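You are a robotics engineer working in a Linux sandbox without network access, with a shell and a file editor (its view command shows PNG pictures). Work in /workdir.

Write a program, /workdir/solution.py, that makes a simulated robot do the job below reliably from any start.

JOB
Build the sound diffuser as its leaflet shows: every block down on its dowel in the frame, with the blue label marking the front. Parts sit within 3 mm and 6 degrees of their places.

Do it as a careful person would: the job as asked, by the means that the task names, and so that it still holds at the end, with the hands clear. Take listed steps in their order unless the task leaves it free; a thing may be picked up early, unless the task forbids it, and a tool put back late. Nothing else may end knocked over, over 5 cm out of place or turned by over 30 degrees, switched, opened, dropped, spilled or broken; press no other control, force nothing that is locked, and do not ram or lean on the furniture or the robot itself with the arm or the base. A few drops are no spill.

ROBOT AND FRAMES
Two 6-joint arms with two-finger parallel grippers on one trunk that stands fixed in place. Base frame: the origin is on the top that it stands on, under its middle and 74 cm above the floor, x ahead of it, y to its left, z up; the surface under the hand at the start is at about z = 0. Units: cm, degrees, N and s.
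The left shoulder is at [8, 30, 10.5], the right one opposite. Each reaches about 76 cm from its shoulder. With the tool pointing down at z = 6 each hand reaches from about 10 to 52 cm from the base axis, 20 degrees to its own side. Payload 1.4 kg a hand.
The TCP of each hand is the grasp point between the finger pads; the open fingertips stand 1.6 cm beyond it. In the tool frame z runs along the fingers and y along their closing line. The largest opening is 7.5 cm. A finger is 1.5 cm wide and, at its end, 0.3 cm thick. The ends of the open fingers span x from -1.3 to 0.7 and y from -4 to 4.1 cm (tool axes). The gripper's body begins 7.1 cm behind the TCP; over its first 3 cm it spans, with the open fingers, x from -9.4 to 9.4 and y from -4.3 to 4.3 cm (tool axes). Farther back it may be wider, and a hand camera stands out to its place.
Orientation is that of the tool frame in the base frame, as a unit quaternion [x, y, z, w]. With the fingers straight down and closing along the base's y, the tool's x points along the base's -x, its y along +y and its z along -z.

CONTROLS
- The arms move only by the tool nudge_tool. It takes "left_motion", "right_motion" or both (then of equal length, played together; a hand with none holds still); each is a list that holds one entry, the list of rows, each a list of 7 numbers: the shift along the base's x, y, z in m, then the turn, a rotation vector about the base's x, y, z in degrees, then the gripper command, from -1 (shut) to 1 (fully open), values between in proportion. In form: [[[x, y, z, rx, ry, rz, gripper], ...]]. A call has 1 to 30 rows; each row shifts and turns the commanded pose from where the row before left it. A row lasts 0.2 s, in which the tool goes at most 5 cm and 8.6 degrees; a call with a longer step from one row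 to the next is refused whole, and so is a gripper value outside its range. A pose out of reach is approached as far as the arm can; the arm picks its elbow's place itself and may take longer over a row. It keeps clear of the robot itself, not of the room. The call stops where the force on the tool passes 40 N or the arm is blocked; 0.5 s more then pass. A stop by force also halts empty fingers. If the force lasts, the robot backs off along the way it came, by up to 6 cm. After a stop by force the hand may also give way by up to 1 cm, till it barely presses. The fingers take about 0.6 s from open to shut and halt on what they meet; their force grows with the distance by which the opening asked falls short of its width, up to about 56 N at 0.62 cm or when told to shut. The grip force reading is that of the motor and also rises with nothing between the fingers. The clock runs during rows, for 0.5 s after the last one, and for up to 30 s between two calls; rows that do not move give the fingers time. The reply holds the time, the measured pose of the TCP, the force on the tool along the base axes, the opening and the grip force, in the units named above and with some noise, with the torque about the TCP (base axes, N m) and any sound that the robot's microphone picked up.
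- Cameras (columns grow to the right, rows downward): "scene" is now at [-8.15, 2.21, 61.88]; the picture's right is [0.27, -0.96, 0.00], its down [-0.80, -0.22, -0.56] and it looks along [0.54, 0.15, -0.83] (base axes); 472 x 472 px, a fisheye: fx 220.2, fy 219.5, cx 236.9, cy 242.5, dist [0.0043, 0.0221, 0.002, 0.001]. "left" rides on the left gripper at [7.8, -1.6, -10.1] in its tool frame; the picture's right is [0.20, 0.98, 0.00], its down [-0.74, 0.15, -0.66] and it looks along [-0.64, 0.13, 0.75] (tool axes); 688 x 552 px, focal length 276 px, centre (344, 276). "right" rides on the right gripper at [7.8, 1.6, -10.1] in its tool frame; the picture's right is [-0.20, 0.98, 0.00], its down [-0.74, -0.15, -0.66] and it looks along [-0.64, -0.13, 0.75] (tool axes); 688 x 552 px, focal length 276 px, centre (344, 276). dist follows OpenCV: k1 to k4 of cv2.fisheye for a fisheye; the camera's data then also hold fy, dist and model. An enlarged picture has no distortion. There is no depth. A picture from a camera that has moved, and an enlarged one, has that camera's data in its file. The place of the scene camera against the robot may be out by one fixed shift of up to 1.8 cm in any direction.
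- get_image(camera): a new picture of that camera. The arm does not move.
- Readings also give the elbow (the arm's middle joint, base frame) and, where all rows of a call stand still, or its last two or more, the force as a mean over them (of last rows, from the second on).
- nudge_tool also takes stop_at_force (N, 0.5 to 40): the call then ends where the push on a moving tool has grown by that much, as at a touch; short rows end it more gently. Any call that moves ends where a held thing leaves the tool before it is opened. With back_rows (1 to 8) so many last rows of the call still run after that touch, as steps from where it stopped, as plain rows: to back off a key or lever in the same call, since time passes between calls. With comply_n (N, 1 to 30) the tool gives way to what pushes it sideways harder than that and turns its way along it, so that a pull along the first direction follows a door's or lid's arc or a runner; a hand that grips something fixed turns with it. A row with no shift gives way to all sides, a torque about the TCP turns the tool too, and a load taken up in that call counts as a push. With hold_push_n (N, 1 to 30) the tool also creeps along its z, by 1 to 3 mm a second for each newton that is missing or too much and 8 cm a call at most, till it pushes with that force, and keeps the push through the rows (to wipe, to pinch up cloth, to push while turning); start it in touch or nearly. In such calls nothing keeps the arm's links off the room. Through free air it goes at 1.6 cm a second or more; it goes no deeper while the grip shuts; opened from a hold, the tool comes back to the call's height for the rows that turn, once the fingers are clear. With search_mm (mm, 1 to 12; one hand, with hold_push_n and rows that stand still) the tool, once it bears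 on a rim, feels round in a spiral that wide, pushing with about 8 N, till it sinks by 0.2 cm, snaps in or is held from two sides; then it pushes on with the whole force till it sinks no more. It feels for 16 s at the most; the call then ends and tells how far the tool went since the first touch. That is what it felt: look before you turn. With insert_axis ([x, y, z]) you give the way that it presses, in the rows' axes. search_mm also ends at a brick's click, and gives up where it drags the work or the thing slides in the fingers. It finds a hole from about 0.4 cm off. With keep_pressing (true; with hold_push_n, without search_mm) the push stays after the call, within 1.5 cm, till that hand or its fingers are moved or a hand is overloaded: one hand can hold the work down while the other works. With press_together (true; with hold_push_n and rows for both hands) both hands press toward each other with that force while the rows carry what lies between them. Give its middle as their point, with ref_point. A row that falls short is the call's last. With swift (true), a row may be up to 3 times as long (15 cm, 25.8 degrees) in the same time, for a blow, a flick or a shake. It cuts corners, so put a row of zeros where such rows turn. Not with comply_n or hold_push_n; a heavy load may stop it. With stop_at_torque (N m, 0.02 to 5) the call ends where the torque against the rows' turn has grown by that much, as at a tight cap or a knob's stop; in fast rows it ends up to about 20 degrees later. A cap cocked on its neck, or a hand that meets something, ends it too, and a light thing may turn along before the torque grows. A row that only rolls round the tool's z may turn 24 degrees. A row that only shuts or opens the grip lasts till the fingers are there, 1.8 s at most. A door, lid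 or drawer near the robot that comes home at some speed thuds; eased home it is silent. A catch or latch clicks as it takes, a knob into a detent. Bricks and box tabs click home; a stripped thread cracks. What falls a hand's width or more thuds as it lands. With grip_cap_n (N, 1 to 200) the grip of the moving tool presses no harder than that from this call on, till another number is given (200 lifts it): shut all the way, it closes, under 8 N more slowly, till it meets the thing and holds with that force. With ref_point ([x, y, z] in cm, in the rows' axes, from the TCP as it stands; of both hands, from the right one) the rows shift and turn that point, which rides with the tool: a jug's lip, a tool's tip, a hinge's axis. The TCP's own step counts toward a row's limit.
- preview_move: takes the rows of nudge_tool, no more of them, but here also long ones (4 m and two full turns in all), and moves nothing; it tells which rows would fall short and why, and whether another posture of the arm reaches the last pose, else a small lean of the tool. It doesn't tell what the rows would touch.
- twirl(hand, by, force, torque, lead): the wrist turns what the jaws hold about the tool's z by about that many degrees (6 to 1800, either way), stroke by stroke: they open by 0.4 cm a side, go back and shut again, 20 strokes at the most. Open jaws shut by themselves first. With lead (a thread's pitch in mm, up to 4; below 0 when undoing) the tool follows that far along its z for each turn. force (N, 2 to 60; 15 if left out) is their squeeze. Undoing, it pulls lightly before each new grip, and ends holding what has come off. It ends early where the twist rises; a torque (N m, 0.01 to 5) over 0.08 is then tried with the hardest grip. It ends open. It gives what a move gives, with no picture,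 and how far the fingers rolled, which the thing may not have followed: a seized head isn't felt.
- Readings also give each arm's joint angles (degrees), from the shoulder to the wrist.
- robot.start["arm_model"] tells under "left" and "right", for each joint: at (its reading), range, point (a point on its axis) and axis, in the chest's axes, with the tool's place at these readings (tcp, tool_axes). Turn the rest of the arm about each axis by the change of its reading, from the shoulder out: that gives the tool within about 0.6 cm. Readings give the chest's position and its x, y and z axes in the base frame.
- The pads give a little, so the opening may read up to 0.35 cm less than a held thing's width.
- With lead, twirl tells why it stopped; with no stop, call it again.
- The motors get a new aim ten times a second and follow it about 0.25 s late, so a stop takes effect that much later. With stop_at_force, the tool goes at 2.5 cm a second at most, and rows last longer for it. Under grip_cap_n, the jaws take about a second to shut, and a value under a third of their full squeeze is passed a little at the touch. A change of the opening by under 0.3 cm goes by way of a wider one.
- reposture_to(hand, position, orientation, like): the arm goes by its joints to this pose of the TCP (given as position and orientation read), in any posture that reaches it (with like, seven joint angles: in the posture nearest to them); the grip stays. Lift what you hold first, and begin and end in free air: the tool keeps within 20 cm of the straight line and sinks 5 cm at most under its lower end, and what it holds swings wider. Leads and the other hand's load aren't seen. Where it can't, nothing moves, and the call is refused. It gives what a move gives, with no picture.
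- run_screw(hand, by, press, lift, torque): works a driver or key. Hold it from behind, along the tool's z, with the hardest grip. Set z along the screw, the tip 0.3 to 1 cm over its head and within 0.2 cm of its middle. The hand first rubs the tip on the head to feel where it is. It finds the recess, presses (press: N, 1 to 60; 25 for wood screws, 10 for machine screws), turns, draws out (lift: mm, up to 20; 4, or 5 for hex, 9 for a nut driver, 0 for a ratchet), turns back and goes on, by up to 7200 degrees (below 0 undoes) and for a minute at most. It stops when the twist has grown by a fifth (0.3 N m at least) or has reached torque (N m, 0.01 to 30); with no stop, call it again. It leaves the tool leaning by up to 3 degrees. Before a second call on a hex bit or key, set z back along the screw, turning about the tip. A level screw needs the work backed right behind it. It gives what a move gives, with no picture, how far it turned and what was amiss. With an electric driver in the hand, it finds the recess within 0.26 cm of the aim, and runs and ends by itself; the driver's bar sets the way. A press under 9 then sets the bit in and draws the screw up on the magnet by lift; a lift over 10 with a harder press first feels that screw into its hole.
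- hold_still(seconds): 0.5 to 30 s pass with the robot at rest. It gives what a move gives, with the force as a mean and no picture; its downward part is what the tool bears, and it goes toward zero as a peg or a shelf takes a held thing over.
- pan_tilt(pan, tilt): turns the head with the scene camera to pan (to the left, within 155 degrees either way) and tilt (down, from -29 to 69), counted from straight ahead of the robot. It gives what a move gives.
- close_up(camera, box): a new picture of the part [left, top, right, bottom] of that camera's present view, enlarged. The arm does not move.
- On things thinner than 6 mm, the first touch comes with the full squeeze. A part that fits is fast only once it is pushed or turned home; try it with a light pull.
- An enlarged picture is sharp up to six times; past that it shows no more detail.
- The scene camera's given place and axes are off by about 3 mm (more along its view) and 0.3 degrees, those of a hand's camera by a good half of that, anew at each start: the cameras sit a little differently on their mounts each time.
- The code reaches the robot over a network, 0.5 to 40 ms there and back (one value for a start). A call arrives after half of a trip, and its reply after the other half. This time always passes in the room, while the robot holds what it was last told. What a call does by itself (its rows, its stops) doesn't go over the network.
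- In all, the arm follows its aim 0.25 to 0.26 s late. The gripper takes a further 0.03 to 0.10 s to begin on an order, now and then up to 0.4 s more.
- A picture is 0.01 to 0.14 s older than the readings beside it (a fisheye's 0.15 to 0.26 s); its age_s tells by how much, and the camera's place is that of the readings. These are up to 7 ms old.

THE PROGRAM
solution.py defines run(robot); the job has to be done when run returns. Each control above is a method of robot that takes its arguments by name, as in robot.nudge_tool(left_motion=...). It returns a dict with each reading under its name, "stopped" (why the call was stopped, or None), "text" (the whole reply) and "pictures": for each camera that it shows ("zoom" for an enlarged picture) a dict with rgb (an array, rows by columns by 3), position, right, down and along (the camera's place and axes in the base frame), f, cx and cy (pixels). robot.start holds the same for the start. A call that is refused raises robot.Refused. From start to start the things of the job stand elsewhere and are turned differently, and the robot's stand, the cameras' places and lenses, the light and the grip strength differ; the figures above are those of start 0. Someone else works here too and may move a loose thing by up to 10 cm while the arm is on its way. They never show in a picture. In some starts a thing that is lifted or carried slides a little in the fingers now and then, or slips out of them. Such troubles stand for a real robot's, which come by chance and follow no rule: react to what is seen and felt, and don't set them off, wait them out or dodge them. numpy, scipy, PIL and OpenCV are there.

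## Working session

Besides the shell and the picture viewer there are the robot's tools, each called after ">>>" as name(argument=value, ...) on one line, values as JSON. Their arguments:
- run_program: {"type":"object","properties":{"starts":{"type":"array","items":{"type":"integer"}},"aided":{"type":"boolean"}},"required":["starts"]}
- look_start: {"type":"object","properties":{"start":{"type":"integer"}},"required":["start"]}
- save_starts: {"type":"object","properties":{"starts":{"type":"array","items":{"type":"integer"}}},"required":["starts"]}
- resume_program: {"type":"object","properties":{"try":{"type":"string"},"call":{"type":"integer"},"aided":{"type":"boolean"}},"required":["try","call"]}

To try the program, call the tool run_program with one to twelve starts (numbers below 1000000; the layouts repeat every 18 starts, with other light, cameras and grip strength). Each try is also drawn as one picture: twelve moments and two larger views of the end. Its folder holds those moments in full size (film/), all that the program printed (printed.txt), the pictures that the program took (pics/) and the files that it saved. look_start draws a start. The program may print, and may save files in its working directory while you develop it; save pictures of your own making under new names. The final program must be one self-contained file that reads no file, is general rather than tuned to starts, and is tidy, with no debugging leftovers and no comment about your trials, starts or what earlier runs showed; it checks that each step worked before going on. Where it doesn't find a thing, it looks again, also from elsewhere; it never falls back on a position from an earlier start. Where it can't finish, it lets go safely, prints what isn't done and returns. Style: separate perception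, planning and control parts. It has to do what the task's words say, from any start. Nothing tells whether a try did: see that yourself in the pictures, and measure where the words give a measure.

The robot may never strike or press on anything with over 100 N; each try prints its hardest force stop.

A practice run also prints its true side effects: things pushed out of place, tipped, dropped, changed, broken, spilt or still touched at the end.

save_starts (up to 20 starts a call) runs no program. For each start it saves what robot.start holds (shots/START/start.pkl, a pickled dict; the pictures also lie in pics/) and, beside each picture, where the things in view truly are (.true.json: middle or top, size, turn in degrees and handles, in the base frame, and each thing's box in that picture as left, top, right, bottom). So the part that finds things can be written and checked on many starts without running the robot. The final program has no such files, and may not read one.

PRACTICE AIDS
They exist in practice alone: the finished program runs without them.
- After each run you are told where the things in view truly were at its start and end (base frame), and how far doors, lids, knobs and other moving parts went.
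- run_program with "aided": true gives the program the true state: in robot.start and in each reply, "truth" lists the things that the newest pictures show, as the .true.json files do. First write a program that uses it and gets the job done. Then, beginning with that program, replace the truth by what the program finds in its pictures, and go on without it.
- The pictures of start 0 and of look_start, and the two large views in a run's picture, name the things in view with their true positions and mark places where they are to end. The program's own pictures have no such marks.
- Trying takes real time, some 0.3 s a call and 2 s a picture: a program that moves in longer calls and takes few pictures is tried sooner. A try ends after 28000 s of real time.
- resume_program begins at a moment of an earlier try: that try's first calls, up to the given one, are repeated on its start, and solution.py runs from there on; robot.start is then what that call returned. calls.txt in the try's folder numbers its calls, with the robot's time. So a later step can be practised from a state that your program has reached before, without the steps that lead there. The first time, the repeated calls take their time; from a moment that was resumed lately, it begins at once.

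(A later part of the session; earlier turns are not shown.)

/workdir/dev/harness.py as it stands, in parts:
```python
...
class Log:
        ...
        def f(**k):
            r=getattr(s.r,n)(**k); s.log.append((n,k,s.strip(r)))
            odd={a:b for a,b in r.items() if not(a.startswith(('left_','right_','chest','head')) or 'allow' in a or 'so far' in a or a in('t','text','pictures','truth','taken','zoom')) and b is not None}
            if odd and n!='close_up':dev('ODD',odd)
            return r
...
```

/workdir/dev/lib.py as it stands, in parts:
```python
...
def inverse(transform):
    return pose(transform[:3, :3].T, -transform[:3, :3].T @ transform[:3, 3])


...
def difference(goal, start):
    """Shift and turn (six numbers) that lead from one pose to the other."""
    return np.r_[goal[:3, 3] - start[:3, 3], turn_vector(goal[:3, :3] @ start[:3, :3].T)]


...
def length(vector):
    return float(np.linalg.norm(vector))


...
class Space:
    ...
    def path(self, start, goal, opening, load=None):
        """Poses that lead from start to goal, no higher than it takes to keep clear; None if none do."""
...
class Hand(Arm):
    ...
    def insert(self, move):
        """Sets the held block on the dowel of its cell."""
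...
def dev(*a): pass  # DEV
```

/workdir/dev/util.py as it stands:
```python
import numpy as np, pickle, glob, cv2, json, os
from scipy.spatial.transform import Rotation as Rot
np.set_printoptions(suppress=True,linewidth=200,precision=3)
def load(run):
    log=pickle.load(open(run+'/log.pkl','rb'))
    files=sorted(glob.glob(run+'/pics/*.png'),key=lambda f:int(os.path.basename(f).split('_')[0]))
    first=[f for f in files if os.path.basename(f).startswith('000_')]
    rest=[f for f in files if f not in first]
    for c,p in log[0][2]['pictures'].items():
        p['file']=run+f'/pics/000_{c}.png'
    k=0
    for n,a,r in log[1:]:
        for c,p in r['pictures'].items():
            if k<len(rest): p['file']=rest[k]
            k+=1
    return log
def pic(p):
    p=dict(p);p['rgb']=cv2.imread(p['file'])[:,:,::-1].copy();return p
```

```bash
cd /workdir; f=$(grep -l "meet the other arm" runs/01[78]_*/dev.txt); echo $f; grep -B8 -A4 "meet the other arm" $f | cut -c1-200; cat dev/t_plan.py | head -40; n=$(grep -n "does not go down" runs/018_start113/dev.txt | cut -d: -f1); head -$((n+6)) runs/018_start113/dev.txt | grep -v "held\|  frame\|sink" | tail -75 | cut -c1-150
```

```text
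runs/017_start110/dev.txt
729   held 0.91 [ 0.01 -0.   -0.02  0.12  0.03  0.19] 
731     sink [-0.3  0.2  0.3] [ 0.1  -0.14 -0.37]
732     sink [0.1 0.5 0.5] [ 0.12 -0.06 -0.31]
733     sink [-0.2 -0.8  0.5] [ 0.1  -0.09 -0.31]
734     sink [-0.5 -1.   2.7] [ 0.06 -0.13 -0.39]
735     sink [ 0.  -0.6 12.7] [ 0.07 -0.14 -0.62]
740 frame 0.83 [-0.  0. -0.]
741 STEP Move right red [13.9  31.71  3.43] 0 None cost 6.6 tilt 56 z 5.8
743 ODD {'right hand out of reach, approached as far as the arm can': 'row 12 (row 12: the arm would meet the other arm; short by 0.3 cm and 0.0 degrees)'}
743 SETBACK the right arm was stopped on its way
748 frame 0.84 [ 0. -0.  0.]
749 STEP Move left red [13.9  31.71  3.43] 0 None cost 7.8 tilt 24 z 6.9
752 aim 0.8 [-0.13  0.33  0.11 -0.1   0.94 -0.06]
from t_see import *
def simulate(w,S,shift=(0,0,0)):
    arms=[ArmModel(S,h) for h in('left','right')]
    for a in arms:a.errors[9:12]=shift
    P=Planner(w,arms);t0=time.time();o=[str([len(P.frame_viewpoints(a)) for a in arms])]
    for kind in KINDS:
        while w.open_cells(kind) and len(o)<50:
            m=P.next_step(kind)
            if m is None: o.append(f'STUCK{[b.pose[:2,3] for b in w.loose if b.kind==kind]}');break
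            a=m.arm
            if isinstance(m,Push):
                m.block.pose=m.target;o.append(f'PUSH{m.block.middle}{m.cost:.0f}');continue
            G=m.block.pose@m.grasp;T0=P.space(a).lifted(G,G[2,3]+APPROACH);T1=m.target@m.grasp;rise=hover_rise(w,m.cell) if m.cell else RISE
            p1=P.space(a).path(a.tool(a.parked),T0,m.opening);w.remove(m.block)
            p2=P.space(a).path(raised(G,RISE),raised(T1,rise),3.8,block_box(m.block.kind,inverse(m.grasp)))
            p4=P.space(a).path(raised(T1,rise),a.tool(a.parked),3.8,block_box(m.block.kind,inverse(m.grasp)))
            if m.cell:w.fill(m.cell)
            else:w.loose.append(Block(m.block.kind,m.target))
            p3=P.space(a).path(raised(T1,RISE),a.tool(a.parked),4.7)
            o.append(f"{a.hand[0]}{'corb'[m.block.kind]}{''.join(map(str,m.cell)) if m.cell else '>>'}/{np.degrees(np.arcsin(-T1[2,0])):.0f}/{m.cost:.0f}"+''.join(f'!{i}' for i,p in enumerate((p1,p2,p3,p4)) if p is None))
    print(' '.join(o),f'{time.time()-t0:.0f}s')
if __name__=='__main__':
    for run in sys.argv[1:]:simulate(*world_of(run))
1063   FOOT [ 0.   -0.04  8.16  0.28  0.54 -0.55] [ 3.65 -3.6   1.39]
1065   FOOT [ 0.24  0.38  8.87  1.25  0.03 -0.54] [ 0.61 -0.63  1.23]
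1074   FOOT [ 0.42  0.53  6.95  1.13 -0.02 -0.46] [-0.13  0.26  0.35]
1076   FOOT [ 0.1  -0.01  5.94 -0.24  0.26  0.  ] [ 1.32 -1.56 -0.18]
1082   FOOT [-0.01  0.06  4.25 -0.24 -0.02  0.06] [ 1.76 -2.38  0.71]
1087   FOOT [ 0.01  0.24  3.25  0.18 -0.5   0.24] [ 0.55 -0.22  0.96]
1089   FOOT [-0.04  0.14  2.97  0.5  -0.35  0.22] [-0.13 -1.07  7.05]
1089  STUCK at 4.0 [0. 0.]
1092   FOOT [-0.16  0.08  4.63  0.44 -0.28  0.24] [ 0.31 -0.45 -2.52]
1094   FOOT [-0.07  0.16  4.71  0.12 -0.58  0.09] [-2.83  2.61 -1.97]
1096   FOOT [-0.13  0.07  4.17 -0.23 -0.37  0.31] [-0.31 -0.64  0.71]
1098   FOOT [-0.15  0.36  4.43 -0.05 -0.55  0.52] [-1.27  0.38 -0.18]
1104   FOOT [-0.06  0.19  3.04 -0.23 -0.83  0.63] [-1.02 -0.28  4.73]
1106   FOOT [ 0.12  0.12  2.95  0.75  0.17 -0.49] [-0.79 -1.1   8.93]
1106  STUCK at 4.0 [-0.  0.]
1109   FOOT [-0.   -0.06  4.61  0.4   0.42 -0.5 ] [ 0.48 -0.29 -2.82]
1111   FOOT [-0.   -0.07  4.43  0.27  0.4  -0.51] [ 0.06  0.26 -1.49]
1113   FOOT [ 0.01  0.06  4.66  0.4   0.64 -0.34] [-0.43  0.01  0.92]
1115   FOOT [-0.07 -0.11  4.16  0.05  0.89 -0.14] [-0.42  0.28  1.14]
1117   FOOT [ 0.24  0.25  4.27  0.28  0.77 -0.23] [-0.01  0.52  0.95]
1119   FOOT [ 0.1  -0.2   3.85 -0.36  1.05 -0.61] [ 2.31 -2.56  0.66]
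1123   FOOT [-0.16  0.08  2.91 -0.03  0.32  0.21] [ 2.07 -3.26  1.03]
1125   FOOT [ 0.14  0.09  2.93  0.5  -0.26 -0.  ] [ 1.89 -1.95  3.53]
1129   FOOT [ 0.11  0.09  2.97  1.21 -0.33 -0.31] [-2.5  1.2  1.1]
1129  STUCK at 4.0 [ 0. -0.]
1132   FOOT [ 0.08  0.08  4.62  1.05 -0.32 -0.31] [-1.    0.85 -2.31]
1134   FOOT [-0.06  0.11  4.7   0.1   0.42  0.34] [-2.87  3.59 -2.24]
1136   FOOT [-0.12  0.03  4.4  -0.37  0.71  0.97] [-0.5  -0.02  0.72]
1138   FOOT [-0.26 -0.14  3.72 -0.64  0.32  0.72] [ 3.16 -3.71  0.29]
1140   FOOT [-0.02  0.17  4.36  0.12 -0.17 -0.11] [ 2.79 -3.71  0.28]
1145   FOOT [-0.   -0.05  2.92 -0.15 -0.32 -0.26] [ 1.43 -2.71  3.64]
1150   FOOT [ 0.18  0.23  3.14  0.81 -0.47 -0.97] [-3.2  2.  -2.2]
1150  STUCK at 4.0 [0. 0.]
1153   FOOT [ 0.04  0.22  4.54  0.61 -0.23 -0.76] [ 0.43  0.1  -2.5 ]
1153  AGAIN
1157   FOOT [ 0.12 -0.01 10.15  1.14 -0.7  -0.88] [-3.23  3.5  -2.47]
1159   FOOT [ 0.23  0.16  9.11  0.03 -0.24 -0.75] [-3.11  2.82 -2.46]
1161   FOOT [-0.25  0.19  8.54 -0.66  0.24 -0.27] [-1.16  0.87 -0.32]
1163   FOOT [ 0.16  0.14  8.28 -0.86  0.37 -0.64] [ 0.63 -0.33  1.09]
1165   FOOT [-0.03  0.35  7.69 -0.97  0.33 -0.1 ] [ 3.01 -2.99  1.14]
1167   FOOT [ 0.06  0.39  8.29 -0.24 -0.48  0.56] [ 3.63 -3.23  1.24]
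1174   FOOT [ 0.03  0.33  6.3  -0.42 -0.31  0.66] [ 3.76 -3.12  0.75]
1176   FOOT [ 0.18 -0.03  6.25 -0.31  0.03  0.54] [ 3.44 -3.46  1.02]
1183   FOOT [0.11 0.37 4.48 0.37 0.51 0.55] [ 0.83 -1.06  0.79]
1185   FOOT [-0.08  0.11  4.05  0.12  0.29  0.36] [ 2.72 -2.9   0.46]
1189   FOOT [-0.09  0.08  2.92  0.37  0.1   0.41] [ 1.17 -2.14  4.11]
1193   FOOT [-0.06  0.32  3.03  1.25 -0.27  0.3 ] [-3.   2.6 -1.5]
1193  STUCK at 4.0 [0. 0.]
1196   FOOT [-0.09  0.17  4.6   0.78 -0.37  0.5 ] [ 1.13 -0.77 -2.04]
1198   FOOT [-0.16  0.29  4.83  0.55 -0.22  0.53] [-2.54  2.29 -1.73]
1200   FOOT [-0.15 -0.14  4.04 -0.3  -0.32  0.25] [ 1.48 -2.95  1.03]
1202   FOOT [-0.19  0.22  4.42  0.02 -0.71  0.21] [ 0.99 -2.87  1.09]
1204   FOOT [-0.19  0.34  4.49  0.13 -0.69  0.3 ] [ 0.32 -1.91  1.44]
1206   FOOT [-0.17  0.17  3.99 -0.02 -0.8   0.14] [ 0.19 -0.21 -1.19]
1210   FOOT [-0.14  0.    2.87 -0.03 -0.76  0.08] [ 0.9  -2.34  4.08]
1214   FOOT [-0.14  0.03  2.88  0.38 -0.93  0.04] [-4.2  2.7  0.6]
1214  STUCK at 4.0 [-0.  0.]
1217   FOOT [-0.14  0.16  4.67  0.5  -1.11  0.11] [ 0.49 -0.57 -2.73]
1219   FOOT [ 0.13 -0.2   4.8  -0.08 -0.53 -0.32] [-2.96  3.45 -1.78]
1221   FOOT [-0.15 -0.27  4.09 -0.46 -0.25 -0.11] [ 0.91 -1.65  0.75]
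1223   FOOT [-0.13 -0.19  4.43 -0.57 -0.08 -0.14] [-0.29  0.26  0.87]
1225   FOOT [-0.13 -0.16  4.17 -0.77  0.09 -0.13] [0.13 0.06 1.43]
1227   FOOT [-0.1  -0.12  4.28 -0.94  0.06 -0.33] [ 0.38 -0.66  0.59]
1232   FOOT [-0.16 -0.21  2.81 -0.17  0.56  0.15] [-1.1  -0.98  7.63]
1232  STUCK at 2.5 [ 0. -0.]
1235   FOOT [-0.15 -0.24  3.15 -0.33  0.77  0.1 ] [-0.72  0.53 -2.28]
1237   FOOT [-0.04 -0.19  3.09  0.01  1.13  0.27] [-3.62  3.35 -1.79]
1239   FOOT [ 0.14 -0.08  2.89 -0.41  0.63 -0.07] [-0.41  0.26  0.39]
1241   FOOT [ 0.23 -0.02  2.9  -0.53  0.56  0.5 ] [-0.09 -0.12  0.88]
1245   FOOT [0.25 0.2  2.87 0.14 0.37 0.09] [-2.2  0.3  6.3]
1245  STUCK at 4.0 [0.28 0.  ]
1248   FOOT [-0.04  0.8   4.7   4.04 -0.14  1.16] [-1.33  1.43 -2.39]
1248  AGAIN
1250 SETBACK the block does not go down onto its dowel
1251 STEP Move left black [46.92  0.27 14.33] 4 None cost 1.5 tilt 46 z 18.2
```

```bash
cd /workdir; grep -E "STEP" runs/018_start113/dev.txt | tail -5; awk '$1>=940 && $1<=1062' runs/018_start113/dev.txt | grep -E "STEP|STUCK|AGAIN|SLID" ; awk '$1>=1082 && $1<=1106' runs/018_start113/dev.txt | cut -c1-120; python3 dev/show.py runs/018_start113 3 0.65 1076 1089 1106 1129 1193 1245
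```

```text
908 STEP Move left black [38.38 44.32  4.38] 0 (2, 3) cost 3.2 tilt 30 z 8.5
961 STEP Move left black [12.16 15.46  4.38] 0 (1, 2) cost 3.3 tilt 20 z 8.0
1017 STEP Move left black [39.75 -8.21  4.39] 0 (4, 3) cost 4.4 tilt 35 z 8.0
1251 STEP Move left black [46.92  0.27 14.33] 4 None cost 1.5 tilt 46 z 18.2
1264 STEP Move right black [39.74 -7.53  4.32] 0 (4, 3) cost 4.8 tilt 40 z 7.9
961 STEP Move left black [12.16 15.46  4.38] 0 (1, 2) cost 3.3 tilt 20 z 8.0
1017 STEP Move left black [39.75 -8.21  4.39] 0 (4, 3) cost 4.4 tilt 35 z 8.0
1050   held 0.83 [ 0.19 -0.09 -0.23  1.04  9.51 -0.53] SLID
1051  AGAIN
1057   held 0.73 [ 0.18  0.01 -0.06  0.08  1.12  0.08] SLID
1082   held 0.82 [-0.09  0.    0.11  0.04 -0.23 -0.04] 
1082   frame 0.81 257 [ 0.02 -0.02 -0.02  0.01 -0.06  0.26]
1082   FOOT [-0.01  0.06  4.25 -0.24 -0.02  0.06] [ 1.76 -2.38  0.71]
1083     sink [ 1.7 -2.2  0. ] [ 0.5  -0.35  0.27]
1084     sink [ 1.7 -3.3  0.7] [ 0.45 -0.38  0.22]
1085     sink [ 2.5 -2.9  0.6] [ 0.45 -0.41  0.28]
1087   held 0.84 [-0.05  0.    0.05  0.04  0.08 -0.05] 
1087   frame 0.75 261 [-0.02 -0.01 -0.03  0.18  0.18 -0.18]
1087   FOOT [ 0.01  0.24  3.25  0.18 -0.5   0.24] [ 0.55 -0.22  0.96]
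1089   held 0.84 [-0.04  0.    0.04  0.03  0.05 -0.04] 
1089   frame 0.68 243 [-0.05 -0.08 -0.05 -0.2   0.23 -0.09]
1089   FOOT [-0.04  0.14  2.97  0.5  -0.35  0.22] [-0.13 -1.07  7.05]
1089  STUCK at 4.0 [0. 0.]
1092   held 0.84 [-0.07 -0.    0.04  0.   -0.01  0.01] 
1092   frame 0.38 216 [-0.04  0.01  0.01 -0.16  0.12 -0.03]
1092   FOOT [-0.16  0.08  4.63  0.44 -0.28  0.24] [ 0.31 -0.45 -2.52]
1094   held 0.73 [ 0.01  0.   -0.03  0.02  0.17  0.01] 
1094   frame 0.78 231 [ 0.08  0.1   0.02  0.2  -0.39  0.24]
1094   FOOT [-0.07  0.16  4.71  0.12 -0.58  0.09] [-2.83  2.61 -1.97]
1096   held 0.85 [-0.01 -0.01  0.02 -0.29  0.02 -0.18] 
1096   frame 0.77 220 [ 0.04  0.07  0.03 -0.03  0.08 -0.14]
1096   FOOT [-0.13  0.07  4.17 -0.23 -0.37  0.31] [-0.31 -0.64  0.71]
1098   held 0.79 [-0.01  0.    0.    0.08 -0.26  0.04] 
1098   frame 0.79 219 [-0.05 -0.04 -0.02  0.02  0.09 -0.13]
1098   FOOT [-0.15  0.36  4.43 -0.05 -0.55  0.52] [-1.27  0.38 -0.18]
1099     sink [ 1.3 -1.   1.4] [ 0.39 -0.24 -0.1 ]
1100     sink [ 0.  -1.5  1.5] [ 0.37 -0.28 -0.08]
1101     sink [-0.5 -0.3  0.8] [ 0.37 -0.25 -0.11]
1102     sink [ 0.1 -1.2  1.3] [ 0.37 -0.24 -0.14]
1104   held 0.88 [-0.04  0.    0.05  0.07  0.04 -0.04] 
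1104   frame 0.72 239 [ 0.08 -0.03 -0.07  0.19 -0.15 -0.37]
1104   FOOT [-0.06  0.19  3.04 -0.23 -0.83  0.63] [-1.02 -0.28  4.73]
1106   held 0.81 [ 0.09 -0.   -0.09  0.02 -0.03  0.17] 
1106   frame 0.79 277 [-0.15  0.    0.02 -0.1   0.24  0.69]
1106   FOOT [ 0.12  0.12  2.95  0.75  0.17 -0.49] [-0.79 -1.1   8.93]
1106  STUCK at 4.0 [-0.  0.]
```

View /workdir/v/a.png

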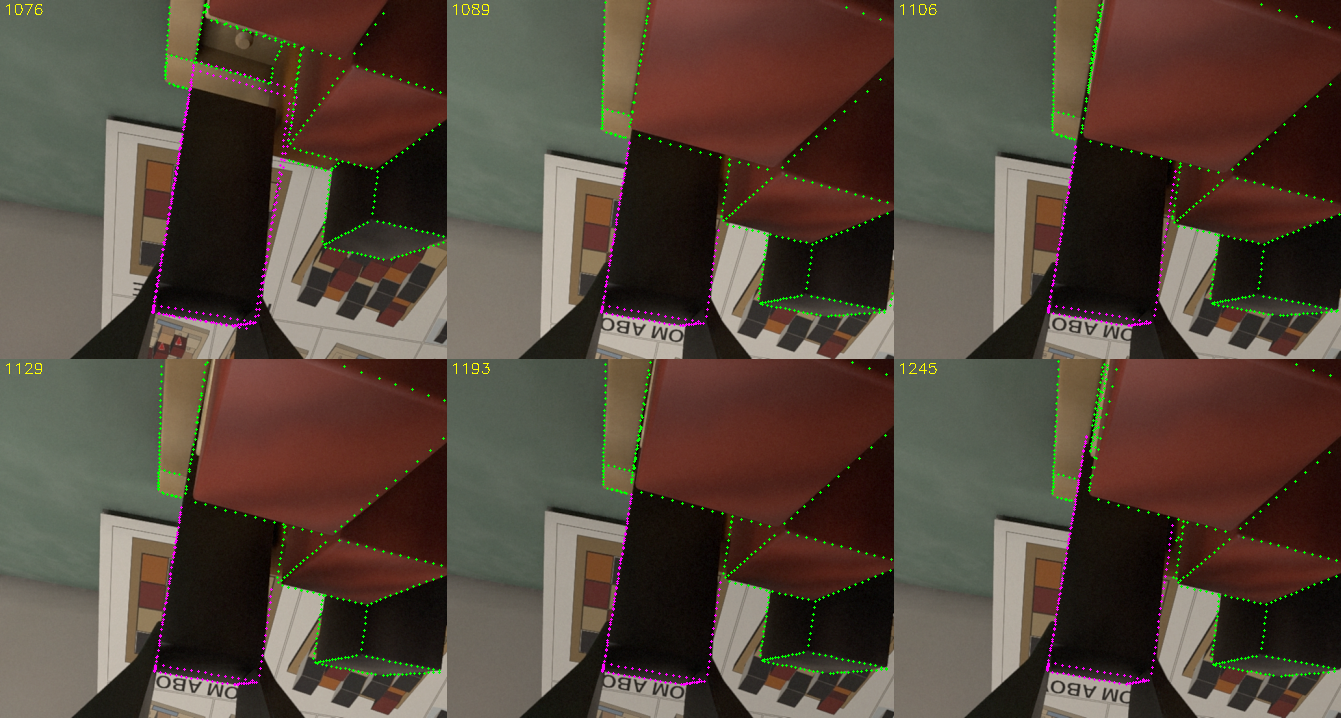

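```bash
cd /workdir; awk '$1>=1017 && $1<=1076' runs/018_start113/dev.txt | grep -v "sink\|  frame" | cut -c1-120; sed -n '/^def find_held_block/,/^def /p' src/d_see.py;  python3 dev/show.py runs/018_start113 3 0.65 $(awk '$1>=1017 && $1<=1061 && $2=="held" {print $1}' runs/018_start113/dev.txt | tail -9)
```

```text
1017 STEP Move left black [39.75 -8.21  4.39] 0 (4, 3) cost 4.4 tilt 35 z 8.0
1020 aim 0.94 [ 0.02 -0.09  0.28 -0.73  0.25  2.04]
1020 hole 3 0.2 None
1026 at 0.9 [ 0.02  0.12 -0.04  0.04 -0.03 -0.03] [ 0.02  0.16 -0.08  0.38 -0.05 -0.05]
1030 closed 3.67
1033   held 0.94 [-0.06  0.05  0.   -0.78  0.23  1.44] 
1034   FOOT [-0.59 -0.61  8.99 -0.9   2.73 -0.13] [ 3.08 -2.75  0.14]
1036   held 0.93 [ 0.   -0.01 -0.    0.04 -0.04  0.25] 
1036   FOOT [ 0.11  0.13  8.26 -0.07  0.41 -0.24] [ 4.42 -4.45  1.58]
1043   held 0.95 [ 0.01 -0.01 -0.01  0.11 -0.12  0.16] 
1043   FOOT [ 0.2   0.36  6.93  0.5   0.02 -0.41] [-0.26  0.14  0.8 ]
1045   held 0.88 [ 0.01 -0.01  0.01  0.1  -0.12  0.11] 
1045   FOOT [-0.    0.05  5.83 -0.12  0.23 -0.13] [ 4.36 -3.73  1.17]
1050   held 0.83 [ 0.19 -0.09 -0.23  1.04  9.51 -0.53] SLID
1050   FOOT [ 0.23 -0.86  4.52 -9.34 -1.24 -1.09] [ 2.37 -2.31  0.6 ]
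1051   held 0.82 [ 0.01 -0.01 -0.   -0.3   0.01 -0.17] 
1051   FOOT [ 0.24 -0.86  4.52 -9.37 -1.19 -0.97] [ 2.37 -2.31  0.6 ]
1051  AGAIN
1054   held 0.72 [ 0.03  0.01  0.05  0.11 -0.01  0.15] 
1055   FOOT [ 0.14 -0.99  9.79 -8.98 -1.34 -0.8 ] [-4.58  3.87 -3.56]
1057   held 0.73 [ 0.18  0.01 -0.06  0.08  1.12  0.08] SLID
1057   FOOT [-0.02 -0.68  8.26 -2.95  0.15 -0.09] [ 3.78 -3.62  1.16]
1059   held 0.65 [ 0.03 -0.   -0.02 -0.   -0.07  0.07] 
1059   FOOT [ 0.02  0.18  8.    0.01  0.24 -0.5 ] [ 3.61 -3.85  0.98]
1061   held 0.63 [ 0.01  0.    0.01  0.01 -0.24 -0.01] 
1061   FOOT [ 0.12  0.21  8.58  0.39  0.18 -0.57] [ 2.71 -2.18  0.93]
1063   held 0.67 [-0.04 -0.02  0.06 -0.29 -0.35 -0.18] 
1063   FOOT [ 0.   -0.04  8.16  0.28  0.54 -0.55] [ 3.65 -3.6   1.39]
1065   held 0.68 [-0.04  0.    0.05  0.09 -0.02  0.06] 
1065   FOOT [ 0.24  0.38  8.87  1.25  0.03 -0.54] [ 0.61 -0.63  1.23]
1074   held 0.71 [ 0.    0.    0.01  0.06 -0.26  0.02] 
1074   FOOT [ 0.42  0.53  6.95  1.13 -0.02 -0.46] [-0.13  0.26  0.35]
1076   held 0.65 [-0.04 -0.    0.05  0.02 -0.12  0.1 ] 
1076   FOOT [ 0.1  -0.01  5.94 -0.24  0.26  0.  ] [ 1.32 -1.56 -0.18]
def find_held_block(view, block, pads, blockers, in_the_open):
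    """The fit of a held block, and whether it has slid. The farther a slide, the clearer it has to show."""
    def merit(fit):
        change = difference(fit.pose @ inverse(block.pose) @ pads, pads)
        doubt = 0.2 * length(change[:3] * [1, 1, 0.2 if in_the_open and change[2] < 0 else 1])
        return fit.support * min(1, fit.count / (0.7 * unmoved.count + 1)) - doubt - 0.012 * length(change[3:])

    shape = block_shape(block.kind)
    unmoved = best = fit_pose(view, shape, block.pose, GRIP_ERROR, blockers, pads, search=False)
    for angle, drop in itertools.product((0, 14, -14, 28, -28), (0, 1, 2)) if in_the_open else [(0, 0)]:
        if merit(best) < (0.95 - 0.012 * abs(angle) if in_the_open else 0.75):
            guess = raised(pads @ pose(turn([0, angle, 0])) @ inverse(pads) @ block.pose, -drop)
            best = max(best, fit_pose(view, shape, guess, SLIDE, blockers, pads), key=merit)
    slid = merit(best) > max(unmoved.support + 0.08, 0.4) and not alike(best.pose, unmoved.pose, 0.12, 1.5)
    return best if slid else unmoved, slid
```

View /workdir/v/a.png

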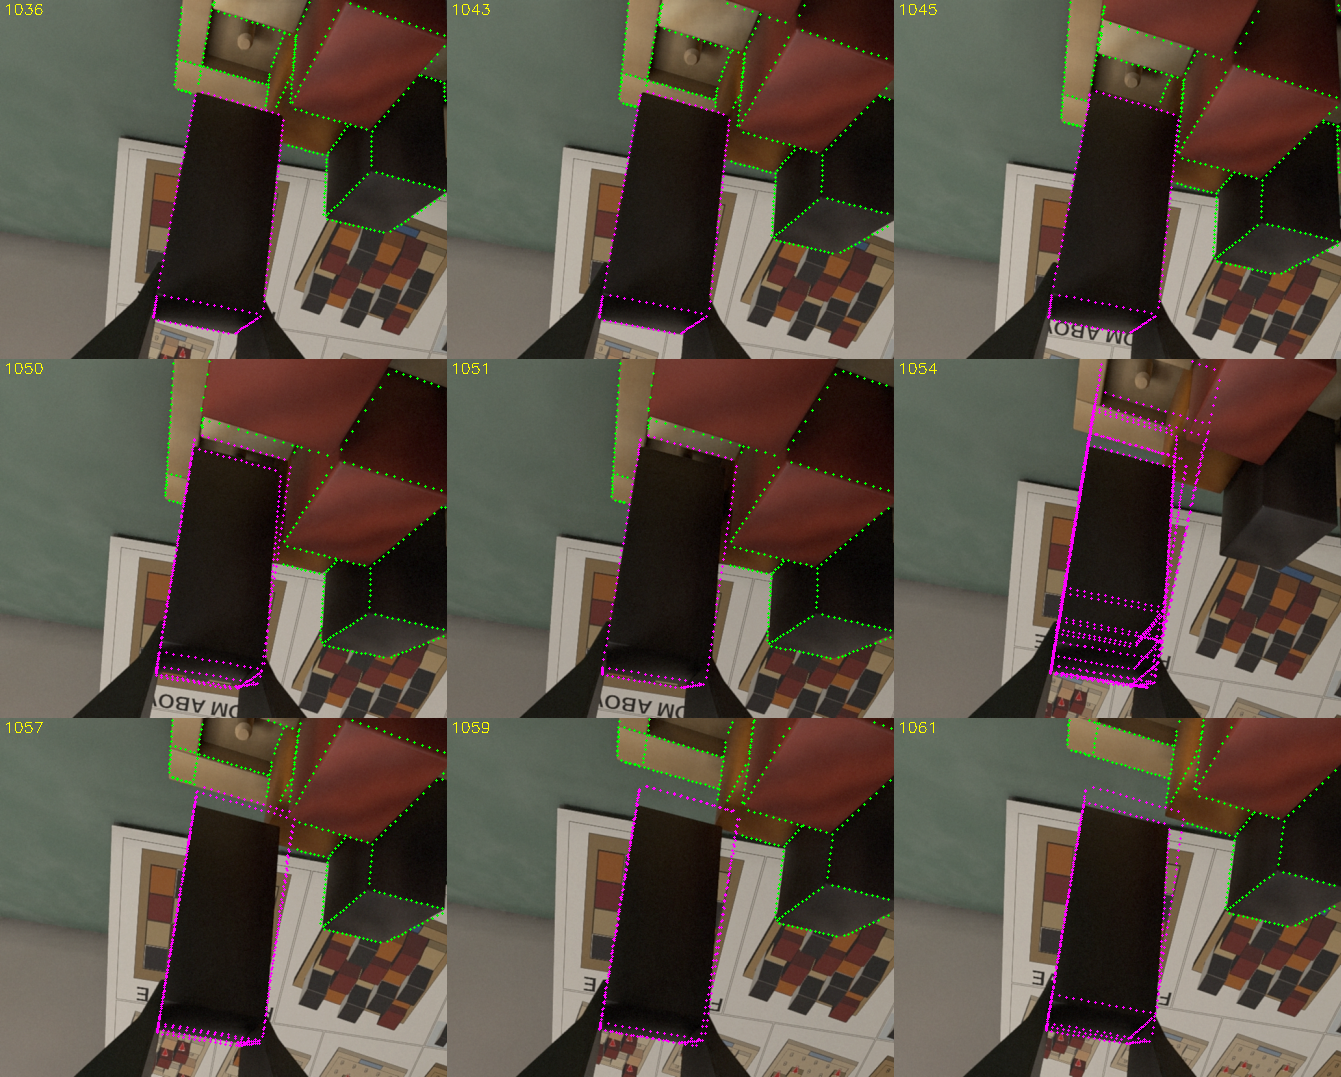

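```bash
cd /workdir; cat > /tmp/t17.py <<'E'
import sys,glob;sys.path.insert(0,'dev')
from t_see import *
N=0
for run in sorted(glob.glob('runs/01[678]_*')):
  log=load(run)
  for line in open(run+'/dev.txt'):
    w=line.split()
    if len(w)>2 and w[1]=='held':
        F=[f for f in log[int(w[0])][2]['fits'] if len(f['boxes'])==1];N+=1
        if len(F)<2:continue
        u=F[0];sc=lambda f:f['support']*min(1,f['count']/(.7*u['count']+1));b=max(F[1:],key=sc);pads=u['pivot']
        ch=difference(b['pose']@inverse(u['guess'])@pads,pads)
        if 'SLID' in line or (sc(b)>u['support']+.12 and sc(b)>.78):print(run[5:],w[0],len(F),'h',2*u['boxes'][0][1][2],round(u['support'],2),round(sc(b),2),round(length(ch[:3]),2),round(length(ch[3:])),'SLID'*('SLID' in line))
print(N)
E
python3 /tmp/t17.py
```

```text
016_start11 281 4 h 4.8 0.73 0.96 0.12 1 
016_start11 359 4 h 4.8 0.71 0.99 0.16 0 SLID
016_start11 470 4 h 6.8 0.57 0.94 0.3 4 SLID
016_start11 563 4 h 6.8 0.69 0.93 0.17 1 SLID
016_start11 577 2 h 6.8 0.7 0.85 0.32 1 
016_start11 582 2 h 6.8 0.7 0.96 0.33 1 SLID
016_start11 683 2 h 6.8 0.61 0.98 0.13 1 
016_start11 1090 2 h 8.8 0.75 0.87 0.51 1 
016_start12 160 4 h 2.8 0.85 0.98 0.48 1 
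016_start14 78 4 h 2.8 0.36 0.98 0.33 2 SLID
016_start14 87 2 h 2.8 0.53 0.92 0.39 4 SLID
016_start14 165 4 h 2.8 0.58 0.9 0.22 1 SLID
016_start14 459 4 h 4.8 0.49 1.0 0.43 2 SLID
016_start14 506 4 h 6.8 0.5 0.92 1.57 2 SLID
016_start14 737 4 h 6.8 0.56 0.85 0.26 1 SLID
016_start14 1037 4 h 8.8 0.33 0.95 0.14 1 SLID
016_start2 309 4 h 4.8 0.7 0.91 0.28 2 SLID
016_start2 349 4 h 4.8 0.5 0.97 0.32 3 SLID
016_start2 433 4 h 4.8 0.29 0.97 0.57 4 SLID
016_start2 595 4 h 6.8 0.4 0.9 1.58 1 SLID
016_start29 432 4 h 4.8 0.74 0.93 0.22 2 SLID
016_start29 980 4 h 8.8 0.61 0.94 0.28 1 SLID
016_start3 60 4 h 2.8 0.5 0.95 0.24 0 SLID
016_start3 107 4 h 2.8 0.75 0.98 0.19 2 SLID
016_start3 146 4 h 2.8 0.27 0.96 0.31 1 SLID
016_start3 187 4 h 2.8 0.65 0.96 0.36 1 SLID
016_start3 317 4 h 4.8 0.77 0.91 0.14 3 SLID
016_start3 402 4 h 4.8 0.39 0.97 0.66 4 SLID
016_start3 702 4 h 6.8 0.32 0.99 0.22 1 SLID
016_start3 878 4 h 8.8 0.71 0.96 0.69 1 SLID
016_start31 167 2 h 2.8 0.72 0.92 0.4 1 SLID
016_start31 270 4 h 4.8 0.6 0.95 0.14 1 SLID
016_start31 368 2 h 4.8 0.74 1.0 0.32 12 
016_start31 841 4 h 8.8 0.83 0.98 0.16 1 SLID
016_start35 75 10 h 2.8 0.29 0.81 0.27 2 SLID
016_start35 194 2 h 2.8 0.68 0.79 0.02 2 SLID
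016_start35 252 4 h 8.8 0.66 0.9 0.28 1 SLID
016_start35 515 4 h 4.8 0.45 1.0 1.13 6 SLID
016_start35 947 2 h 8.8 0.64 0.9 0.23 2 SLID
016_start35 959 2 h 8.8 0.69 0.88 0.07 4 SLID
016_start36 130 4 h 2.8 0.78 0.91 0.15 0 
016_start36 367 4 h 4.8 0.46 0.95 0.23 1 SLID
016_start36 779 4 h 8.8 0.81 0.97 0.14 1 SLID
016_start5 132 4 h 2.8 0.75 0.88 0.25 3 
016_start5 182 2 h 2.8 0.29 0.89 0.34 2 SLID
016_start5 233 4 h 2.8 0.31 1.0 0.24 0 SLID
016_start5 773 4 h 6.8 0.45 0.94 0.59 1 SLID
016_start5 906 4 h 8.8 0.62 0.93 0.72 1 SLID
016_start5 1132 2 h 8.8 0.68 0.94 0.47 11 
016_start6 160 4 h 2.8 0.44 0.93 0.12 0 SLID
016_start6 468 2 h 6.8 0.85 0.99 0.21 2 
016_start6 792 4 h 8.8 0.72 0.96 0.54 2 SLID
016_start9 126 6 h 2.8 0.73 0.86 0.26 1 
017_start102 208 10 h 2.8 0.54 0.84 0.26 1 SLID
017_start102 332 4 h 4.8 0.62 0.94 0.15 0 SLID
017_start102 370 4 h 4.8 0.5 0.98 0.19 1 SLID
017_start102 574 4 h 6.8 0.51 0.99 0.47 2 SLID
017_start102 620 4 h 6.8 0.81 0.98 0.14 1 SLID
017_start102 701 2 h 6.8 0.75 0.92 0.26 2 SLID
017_start102 1195 4 h 8.8 0.76 0.88 0.23 2 
017_start103 201 10 h 2.8 0.28 0.88 0.57 1 SLID
017_start103 707 4 h 8.8 0.59 0.97 2.09 1 SLID
017_start105 48 4 h 2.8 0.63 0.85 0.22 2 
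017_start105 81 4 h 2.8 0.67 0.98 0.28 2 SLID
017_start105 292 4 h 4.8 0.49 0.92 0.84 5 SLID
017_start105 375 4 h 4.8 0.52 0.95 0.46 3 SLID
017_start105 554 4 h 6.8 0.62 0.95 0.38 1 SLID
017_start105 975 4 h 8.8 0.62 0.97 0.33 1 SLID
017_start107 72 4 h 2.8 0.31 0.88 0.32 1 SLID
017_start107 131 4 h 2.8 0.61 0.93 0.23 1 SLID
017_start107 180 4 h 2.8 0.46 0.87 0.27 3 SLID
017_start107 255 4 h 8.8 0.62 0.91 0.26 1 SLID
017_start107 311 4 h 8.8 0.87 1.0 0.21 1 
017_start107 365 4 h 2.8 0.25 0.93 0.8 3 SLID
017_start107 392 4 h 2.8 0.35 0.88 0.47 4 SLID
017_start107 459 4 h 4.8 0.65 0.97 0.2 0 SLID
017_start107 495 5 h 4.8 0.63 1.0 0.22 1 SLID
017_start107 542 4 h 4.8 0.55 0.9 0.22 0 
017_start107 666 10 h 6.8 0.53 0.82 0.96 0 SLID
017_start107 669 2 h 6.8 0.7 0.94 0.63 2 SLID
017_start107 999 4 h 8.8 0.14 0.92 1.06 1 SLID
017_start107 1054 4 h 8.8 0.44 0.99 0.2 1 SLID
017_start107 1112 4 h 8.8 0.58 0.91 0.23 1 SLID
017_start107 1133 2 h 8.8 0.68 0.92 0.07 2 SLID
017_start108 699 4 h 6.8 0.6 0.98 0.35 0 SLID
017_start109 121 4 h 2.8 0.64 0.89 0.13 1 
017_start109 161 4 h 2.8 0.67 0.86 0.17 1 SLID
017_start109 846 4 h 8.8 0.78 0.95 0.12 1 SLID
017_start110 90 4 h 2.8 0.77 0.92 0.11 1 
017_start110 132 4 h 2.8 0.3 0.85 0.21 1 SLID
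017_start110 175 2 h 2.8 0.42 1.0 0.36 2 SLID
017_start110 445 4 h 4.8 0.55 0.96 0.22 2 SLID
017_start110 621 2 h 6.8 0.72 0.96 0.23 2 SLID
017_start110 707 4 h 8.8 0.6 0.89 1.71 1 SLID
017_start112 95 4 h 2.8 0.44 0.98 0.15 0 SLID
017_start112 240 10 h 2.8 0.28 0.81 0.14 1 SLID
017_start112 393 4 h 4.8 0.52 0.96 0.64 2 SLID
017_start112 436 4 h 4.8 0.31 0.99 0.47 0 SLID
017_start112 607 4 h 6.8 0.6 0.91 0.33 1 SLID
017_start112 904 4 h 8.8 0.83 0.97 0.25 1 
017_start112 918 2 h 8.8 0.7 0.93 0.23 2 SLID
017_start115 52 4 h 2.8 0.66 0.82 0.19 2 SLID
017_start115 83 4 h 2.8 0.77 0.92 0.06 2 SLID
017_start115 443 4 h 4.8 0.36 0.95 1.35 5 SLID
017_start115 475 4 h 4.8 0.49 0.88 0.25 1 SLID
017_start115 721 4 h 6.8 0.56 0.95 0.24 1 SLID
017_start115 1038 2 h 8.8 0.49 0.91 0.46 1 SLID
017_start116 134 4 h 2.8 0.49 0.87 0.15 0 SLID
017_start116 175 4 h 2.8 0.73 0.93 0.15 1 
017_start116 182 2 h 2.8 0.72 0.85 0.02 1 
017_start116 792 4 h 8.8 0.78 0.95 0.13 1 SLID
017_start118 118 10 h 2.8 0.26 0.83 1.74 7 SLID
017_start118 198 4 h 2.8 0.75 0.9 0.09 3 SLID
017_start118 246 2 h 2.8 0.75 0.89 0.19 2 
017_start118 343 10 h 4.8 0.64 0.78 0.2 3 SLID
017_start118 431 4 h 4.8 0.74 0.93 0.18 0 SLID
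017_start118 520 4 h 4.8 0.42 0.93 1.3 6 SLID
017_start118 549 4 h 4.8 0.75 0.99 0.28 1 SLID
017_start118 967 2 h 8.8 0.71 0.89 0.19 4 SLID
017_start118 1042 4 h 8.8 0.73 0.96 0.38 1 SLID
017_start120 273 2 h 2.8 0.72 0.96 0.32 1 SLID
017_start120 317 3 h 2.8 0.38 1.0 0.08 3 SLID
017_start120 618 4 h 6.8 0.6 0.96 0.28 1 SLID
017_start120 1040 2 h 8.8 0.67 1.0 0.6 1 SLID
018_start111 58 4 h 2.8 0.67 0.89 0.24 1 SLID
018_start111 125 10 h 2.8 0.11 0.89 0.64 1 SLID
018_start111 162 4 h 2.8 0.59 0.98 0.29 1 SLID
018_start111 258 4 h 4.8 0.54 0.89 0.27 0 SLID
018_start111 294 4 h 4.8 0.48 0.97 0.31 1 SLID
018_start111 336 4 h 4.8 0.59 0.97 0.22 1 SLID
018_start111 377 4 h 4.8 0.66 0.94 0.21 1 SLID
018_start111 459 4 h 6.8 0.49 0.96 0.26 1 SLID
018_start111 552 4 h 6.8 0.36 0.96 0.24 1 SLID
018_start111 668 2 h 6.8 0.56 1.0 0.19 1 SLID
018_start111 725 4 h 8.8 0.77 0.97 0.28 1 
018_start111 794 4 h 8.8 0.71 0.94 0.18 1 
018_start111 910 4 h 8.8 0.55 0.97 0.28 1 SLID
018_start111 983 4 h 8.8 0.64 0.91 0.46 1 SLID
018_start111 1026 2 h 8.8 0.69 0.81 0.03 1 
018_start113 176 10 h 2.8 0.46 0.76 0.22 0 SLID
018_start113 219 4 h 2.8 0.52 0.98 0.18 1 SLID
018_start113 246 4 h 2.8 0.38 0.9 0.13 0 SLID
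018_start113 526 4 h 6.8 0.65 0.96 0.26 1 SLID
018_start113 863 4 h 8.8 0.68 0.98 0.34 1 SLID
018_start113 1050 2 h 8.8 0.57 0.83 0.25 10 SLID
018_start113 1054 10 h 8.8 0.72 0.93 0.51 11 
018_start113 1057 2 h 8.8 0.58 0.73 0.13 1 SLID
018_start113 1061 2 h 8.8 0.63 0.84 0.54 13 
018_start113 1156 10 h 8.8 0.71 0.96 0.38 11 
018_start113 1161 2 h 8.8 0.66 0.81 0.37 6 
018_start113 1163 2 h 8.8 0.68 0.82 0.37 2 
018_start113 1174 2 h 8.8 0.64 0.8 0.45 5 
018_start113 1237 2 h 8.8 0.76 0.88 0.15 5 
018_start113 1248 2 h 8.8 0.65 0.83 0.14 4 SLID
018_start113 1253 4 h 8.8 0.52 0.93 0.48 6 SLID
018_start113 1276 4 h 8.8 0.79 0.99 0.21 0 
018_start114 53 4 h 2.8 0.46 0.9 0.52 1 SLID
018_start114 87 4 h 2.8 0.76 0.92 0.12 0 
018_start114 166 4 h 2.8 0.41 0.91 0.14 1 SLID
018_start114 380 4 h 4.8 0.45 0.89 0.35 1 SLID
018_start114 774 2 h 8.8 0.77 0.99 0.22 1 SLID
018_start114 831 4 h 8.8 0.72 0.97 0.13 2 SLID
018_start117 658 4 h 6.8 0.69 0.88 0.21 1 SLID
018_start117 728 4 h 6.8 0.46 0.94 0.48 1 SLID
018_start117 792 2 h 8.8 0.66 0.88 0.24 1 SLID
018_start119 61 10 h 2.8 0.2 0.84 0.59 4 SLID
018_start119 875 2 h 8.8 0.72 1.0 0.33 2 SLID
018_start122 369 4 h 4.8 0.56 0.94 0.57 2 SLID
018_start122 961 4 h 8.8 0.72 0.94 0.27 1 SLID
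018_start125 76 4 h 2.8 0.61 0.94 0.14 0 SLID
018_start125 446 10 h 4.8 0.24 0.9 1.91 4 SLID
018_start125 932 2 h 8.8 0.73 1.0 0.11 1 SLID
018_start125 990 4 h 8.8 0.66 0.92 0.17 2 SLID
018_start128 265 4 h 4.8 0.79 0.99 0.24 3 SLID
018_start128 420 4 h 4.8 0.44 0.94 1.22 3 SLID
018_start128 472 2 h 6.8 0.73 0.99 0.41 4 SLID
018_start128 809 4 h 8.8 0.81 0.95 0.09 1 
018_start133 186 4 h 2.8 0.81 0.94 0.16 2 
018_start133 191 2 h 2.8 0.7 0.86 0.3 5 
018_start133 230 4 h 2.8 0.62 1.0 0.2 1 SLID
018_start133 257 4 h 2.8 0.69 0.86 0.18 1 SLID
018_start133 289 4 h 4.8 0.68 0.96 0.17 0 
018_start133 292 2 h 4.8 0.59 0.84 0.13 1 SLID
018_start133 553 4 h 6.8 0.56 0.98 0.22 1 SLID
018_start133 646 4 h 6.8 0.78 0.99 0.19 1 
018_start133 917 2 h 8.8 0.87 0.99 0.13 1 SLID
018_start133 975 4 h 8.8 0.46 0.93 0.43 1 SLID
018_start138 197 2 h 2.8 0.72 1.0 0.12 1 
018_start138 760 4 h 8.8 0.76 0.95 0.21 1 SLID
018_start143 50 4 h 2.8 0.43 0.95 0.21 0 SLID
018_start143 192 2 h 2.8 0.7 0.85 0.03 1 
018_start156 102 4 h 2.8 0.82 0.96 0.16 2 
018_start156 188 2 h 2.8 0.74 0.9 0.23 2 SLID
018_start156 232 4 h 2.8 0.38 0.97 0.15 2 SLID
018_start156 272 4 h 2.8 0.58 0.88 0.17 1 
018_start156 313 4 h 4.8 0.81 0.94 0.26 1 
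018_start156 349 4 h 4.8 0.66 0.95 0.15 1 
018_start156 470 4 h 4.8 0.52 0.97 0.21 1 SLID
018_start156 753 4 h 6.8 0.61 0.91 0.21 1 SLID
018_start156 859 4 h 8.8 0.8 0.93 0.18 1 SLID
5655
```

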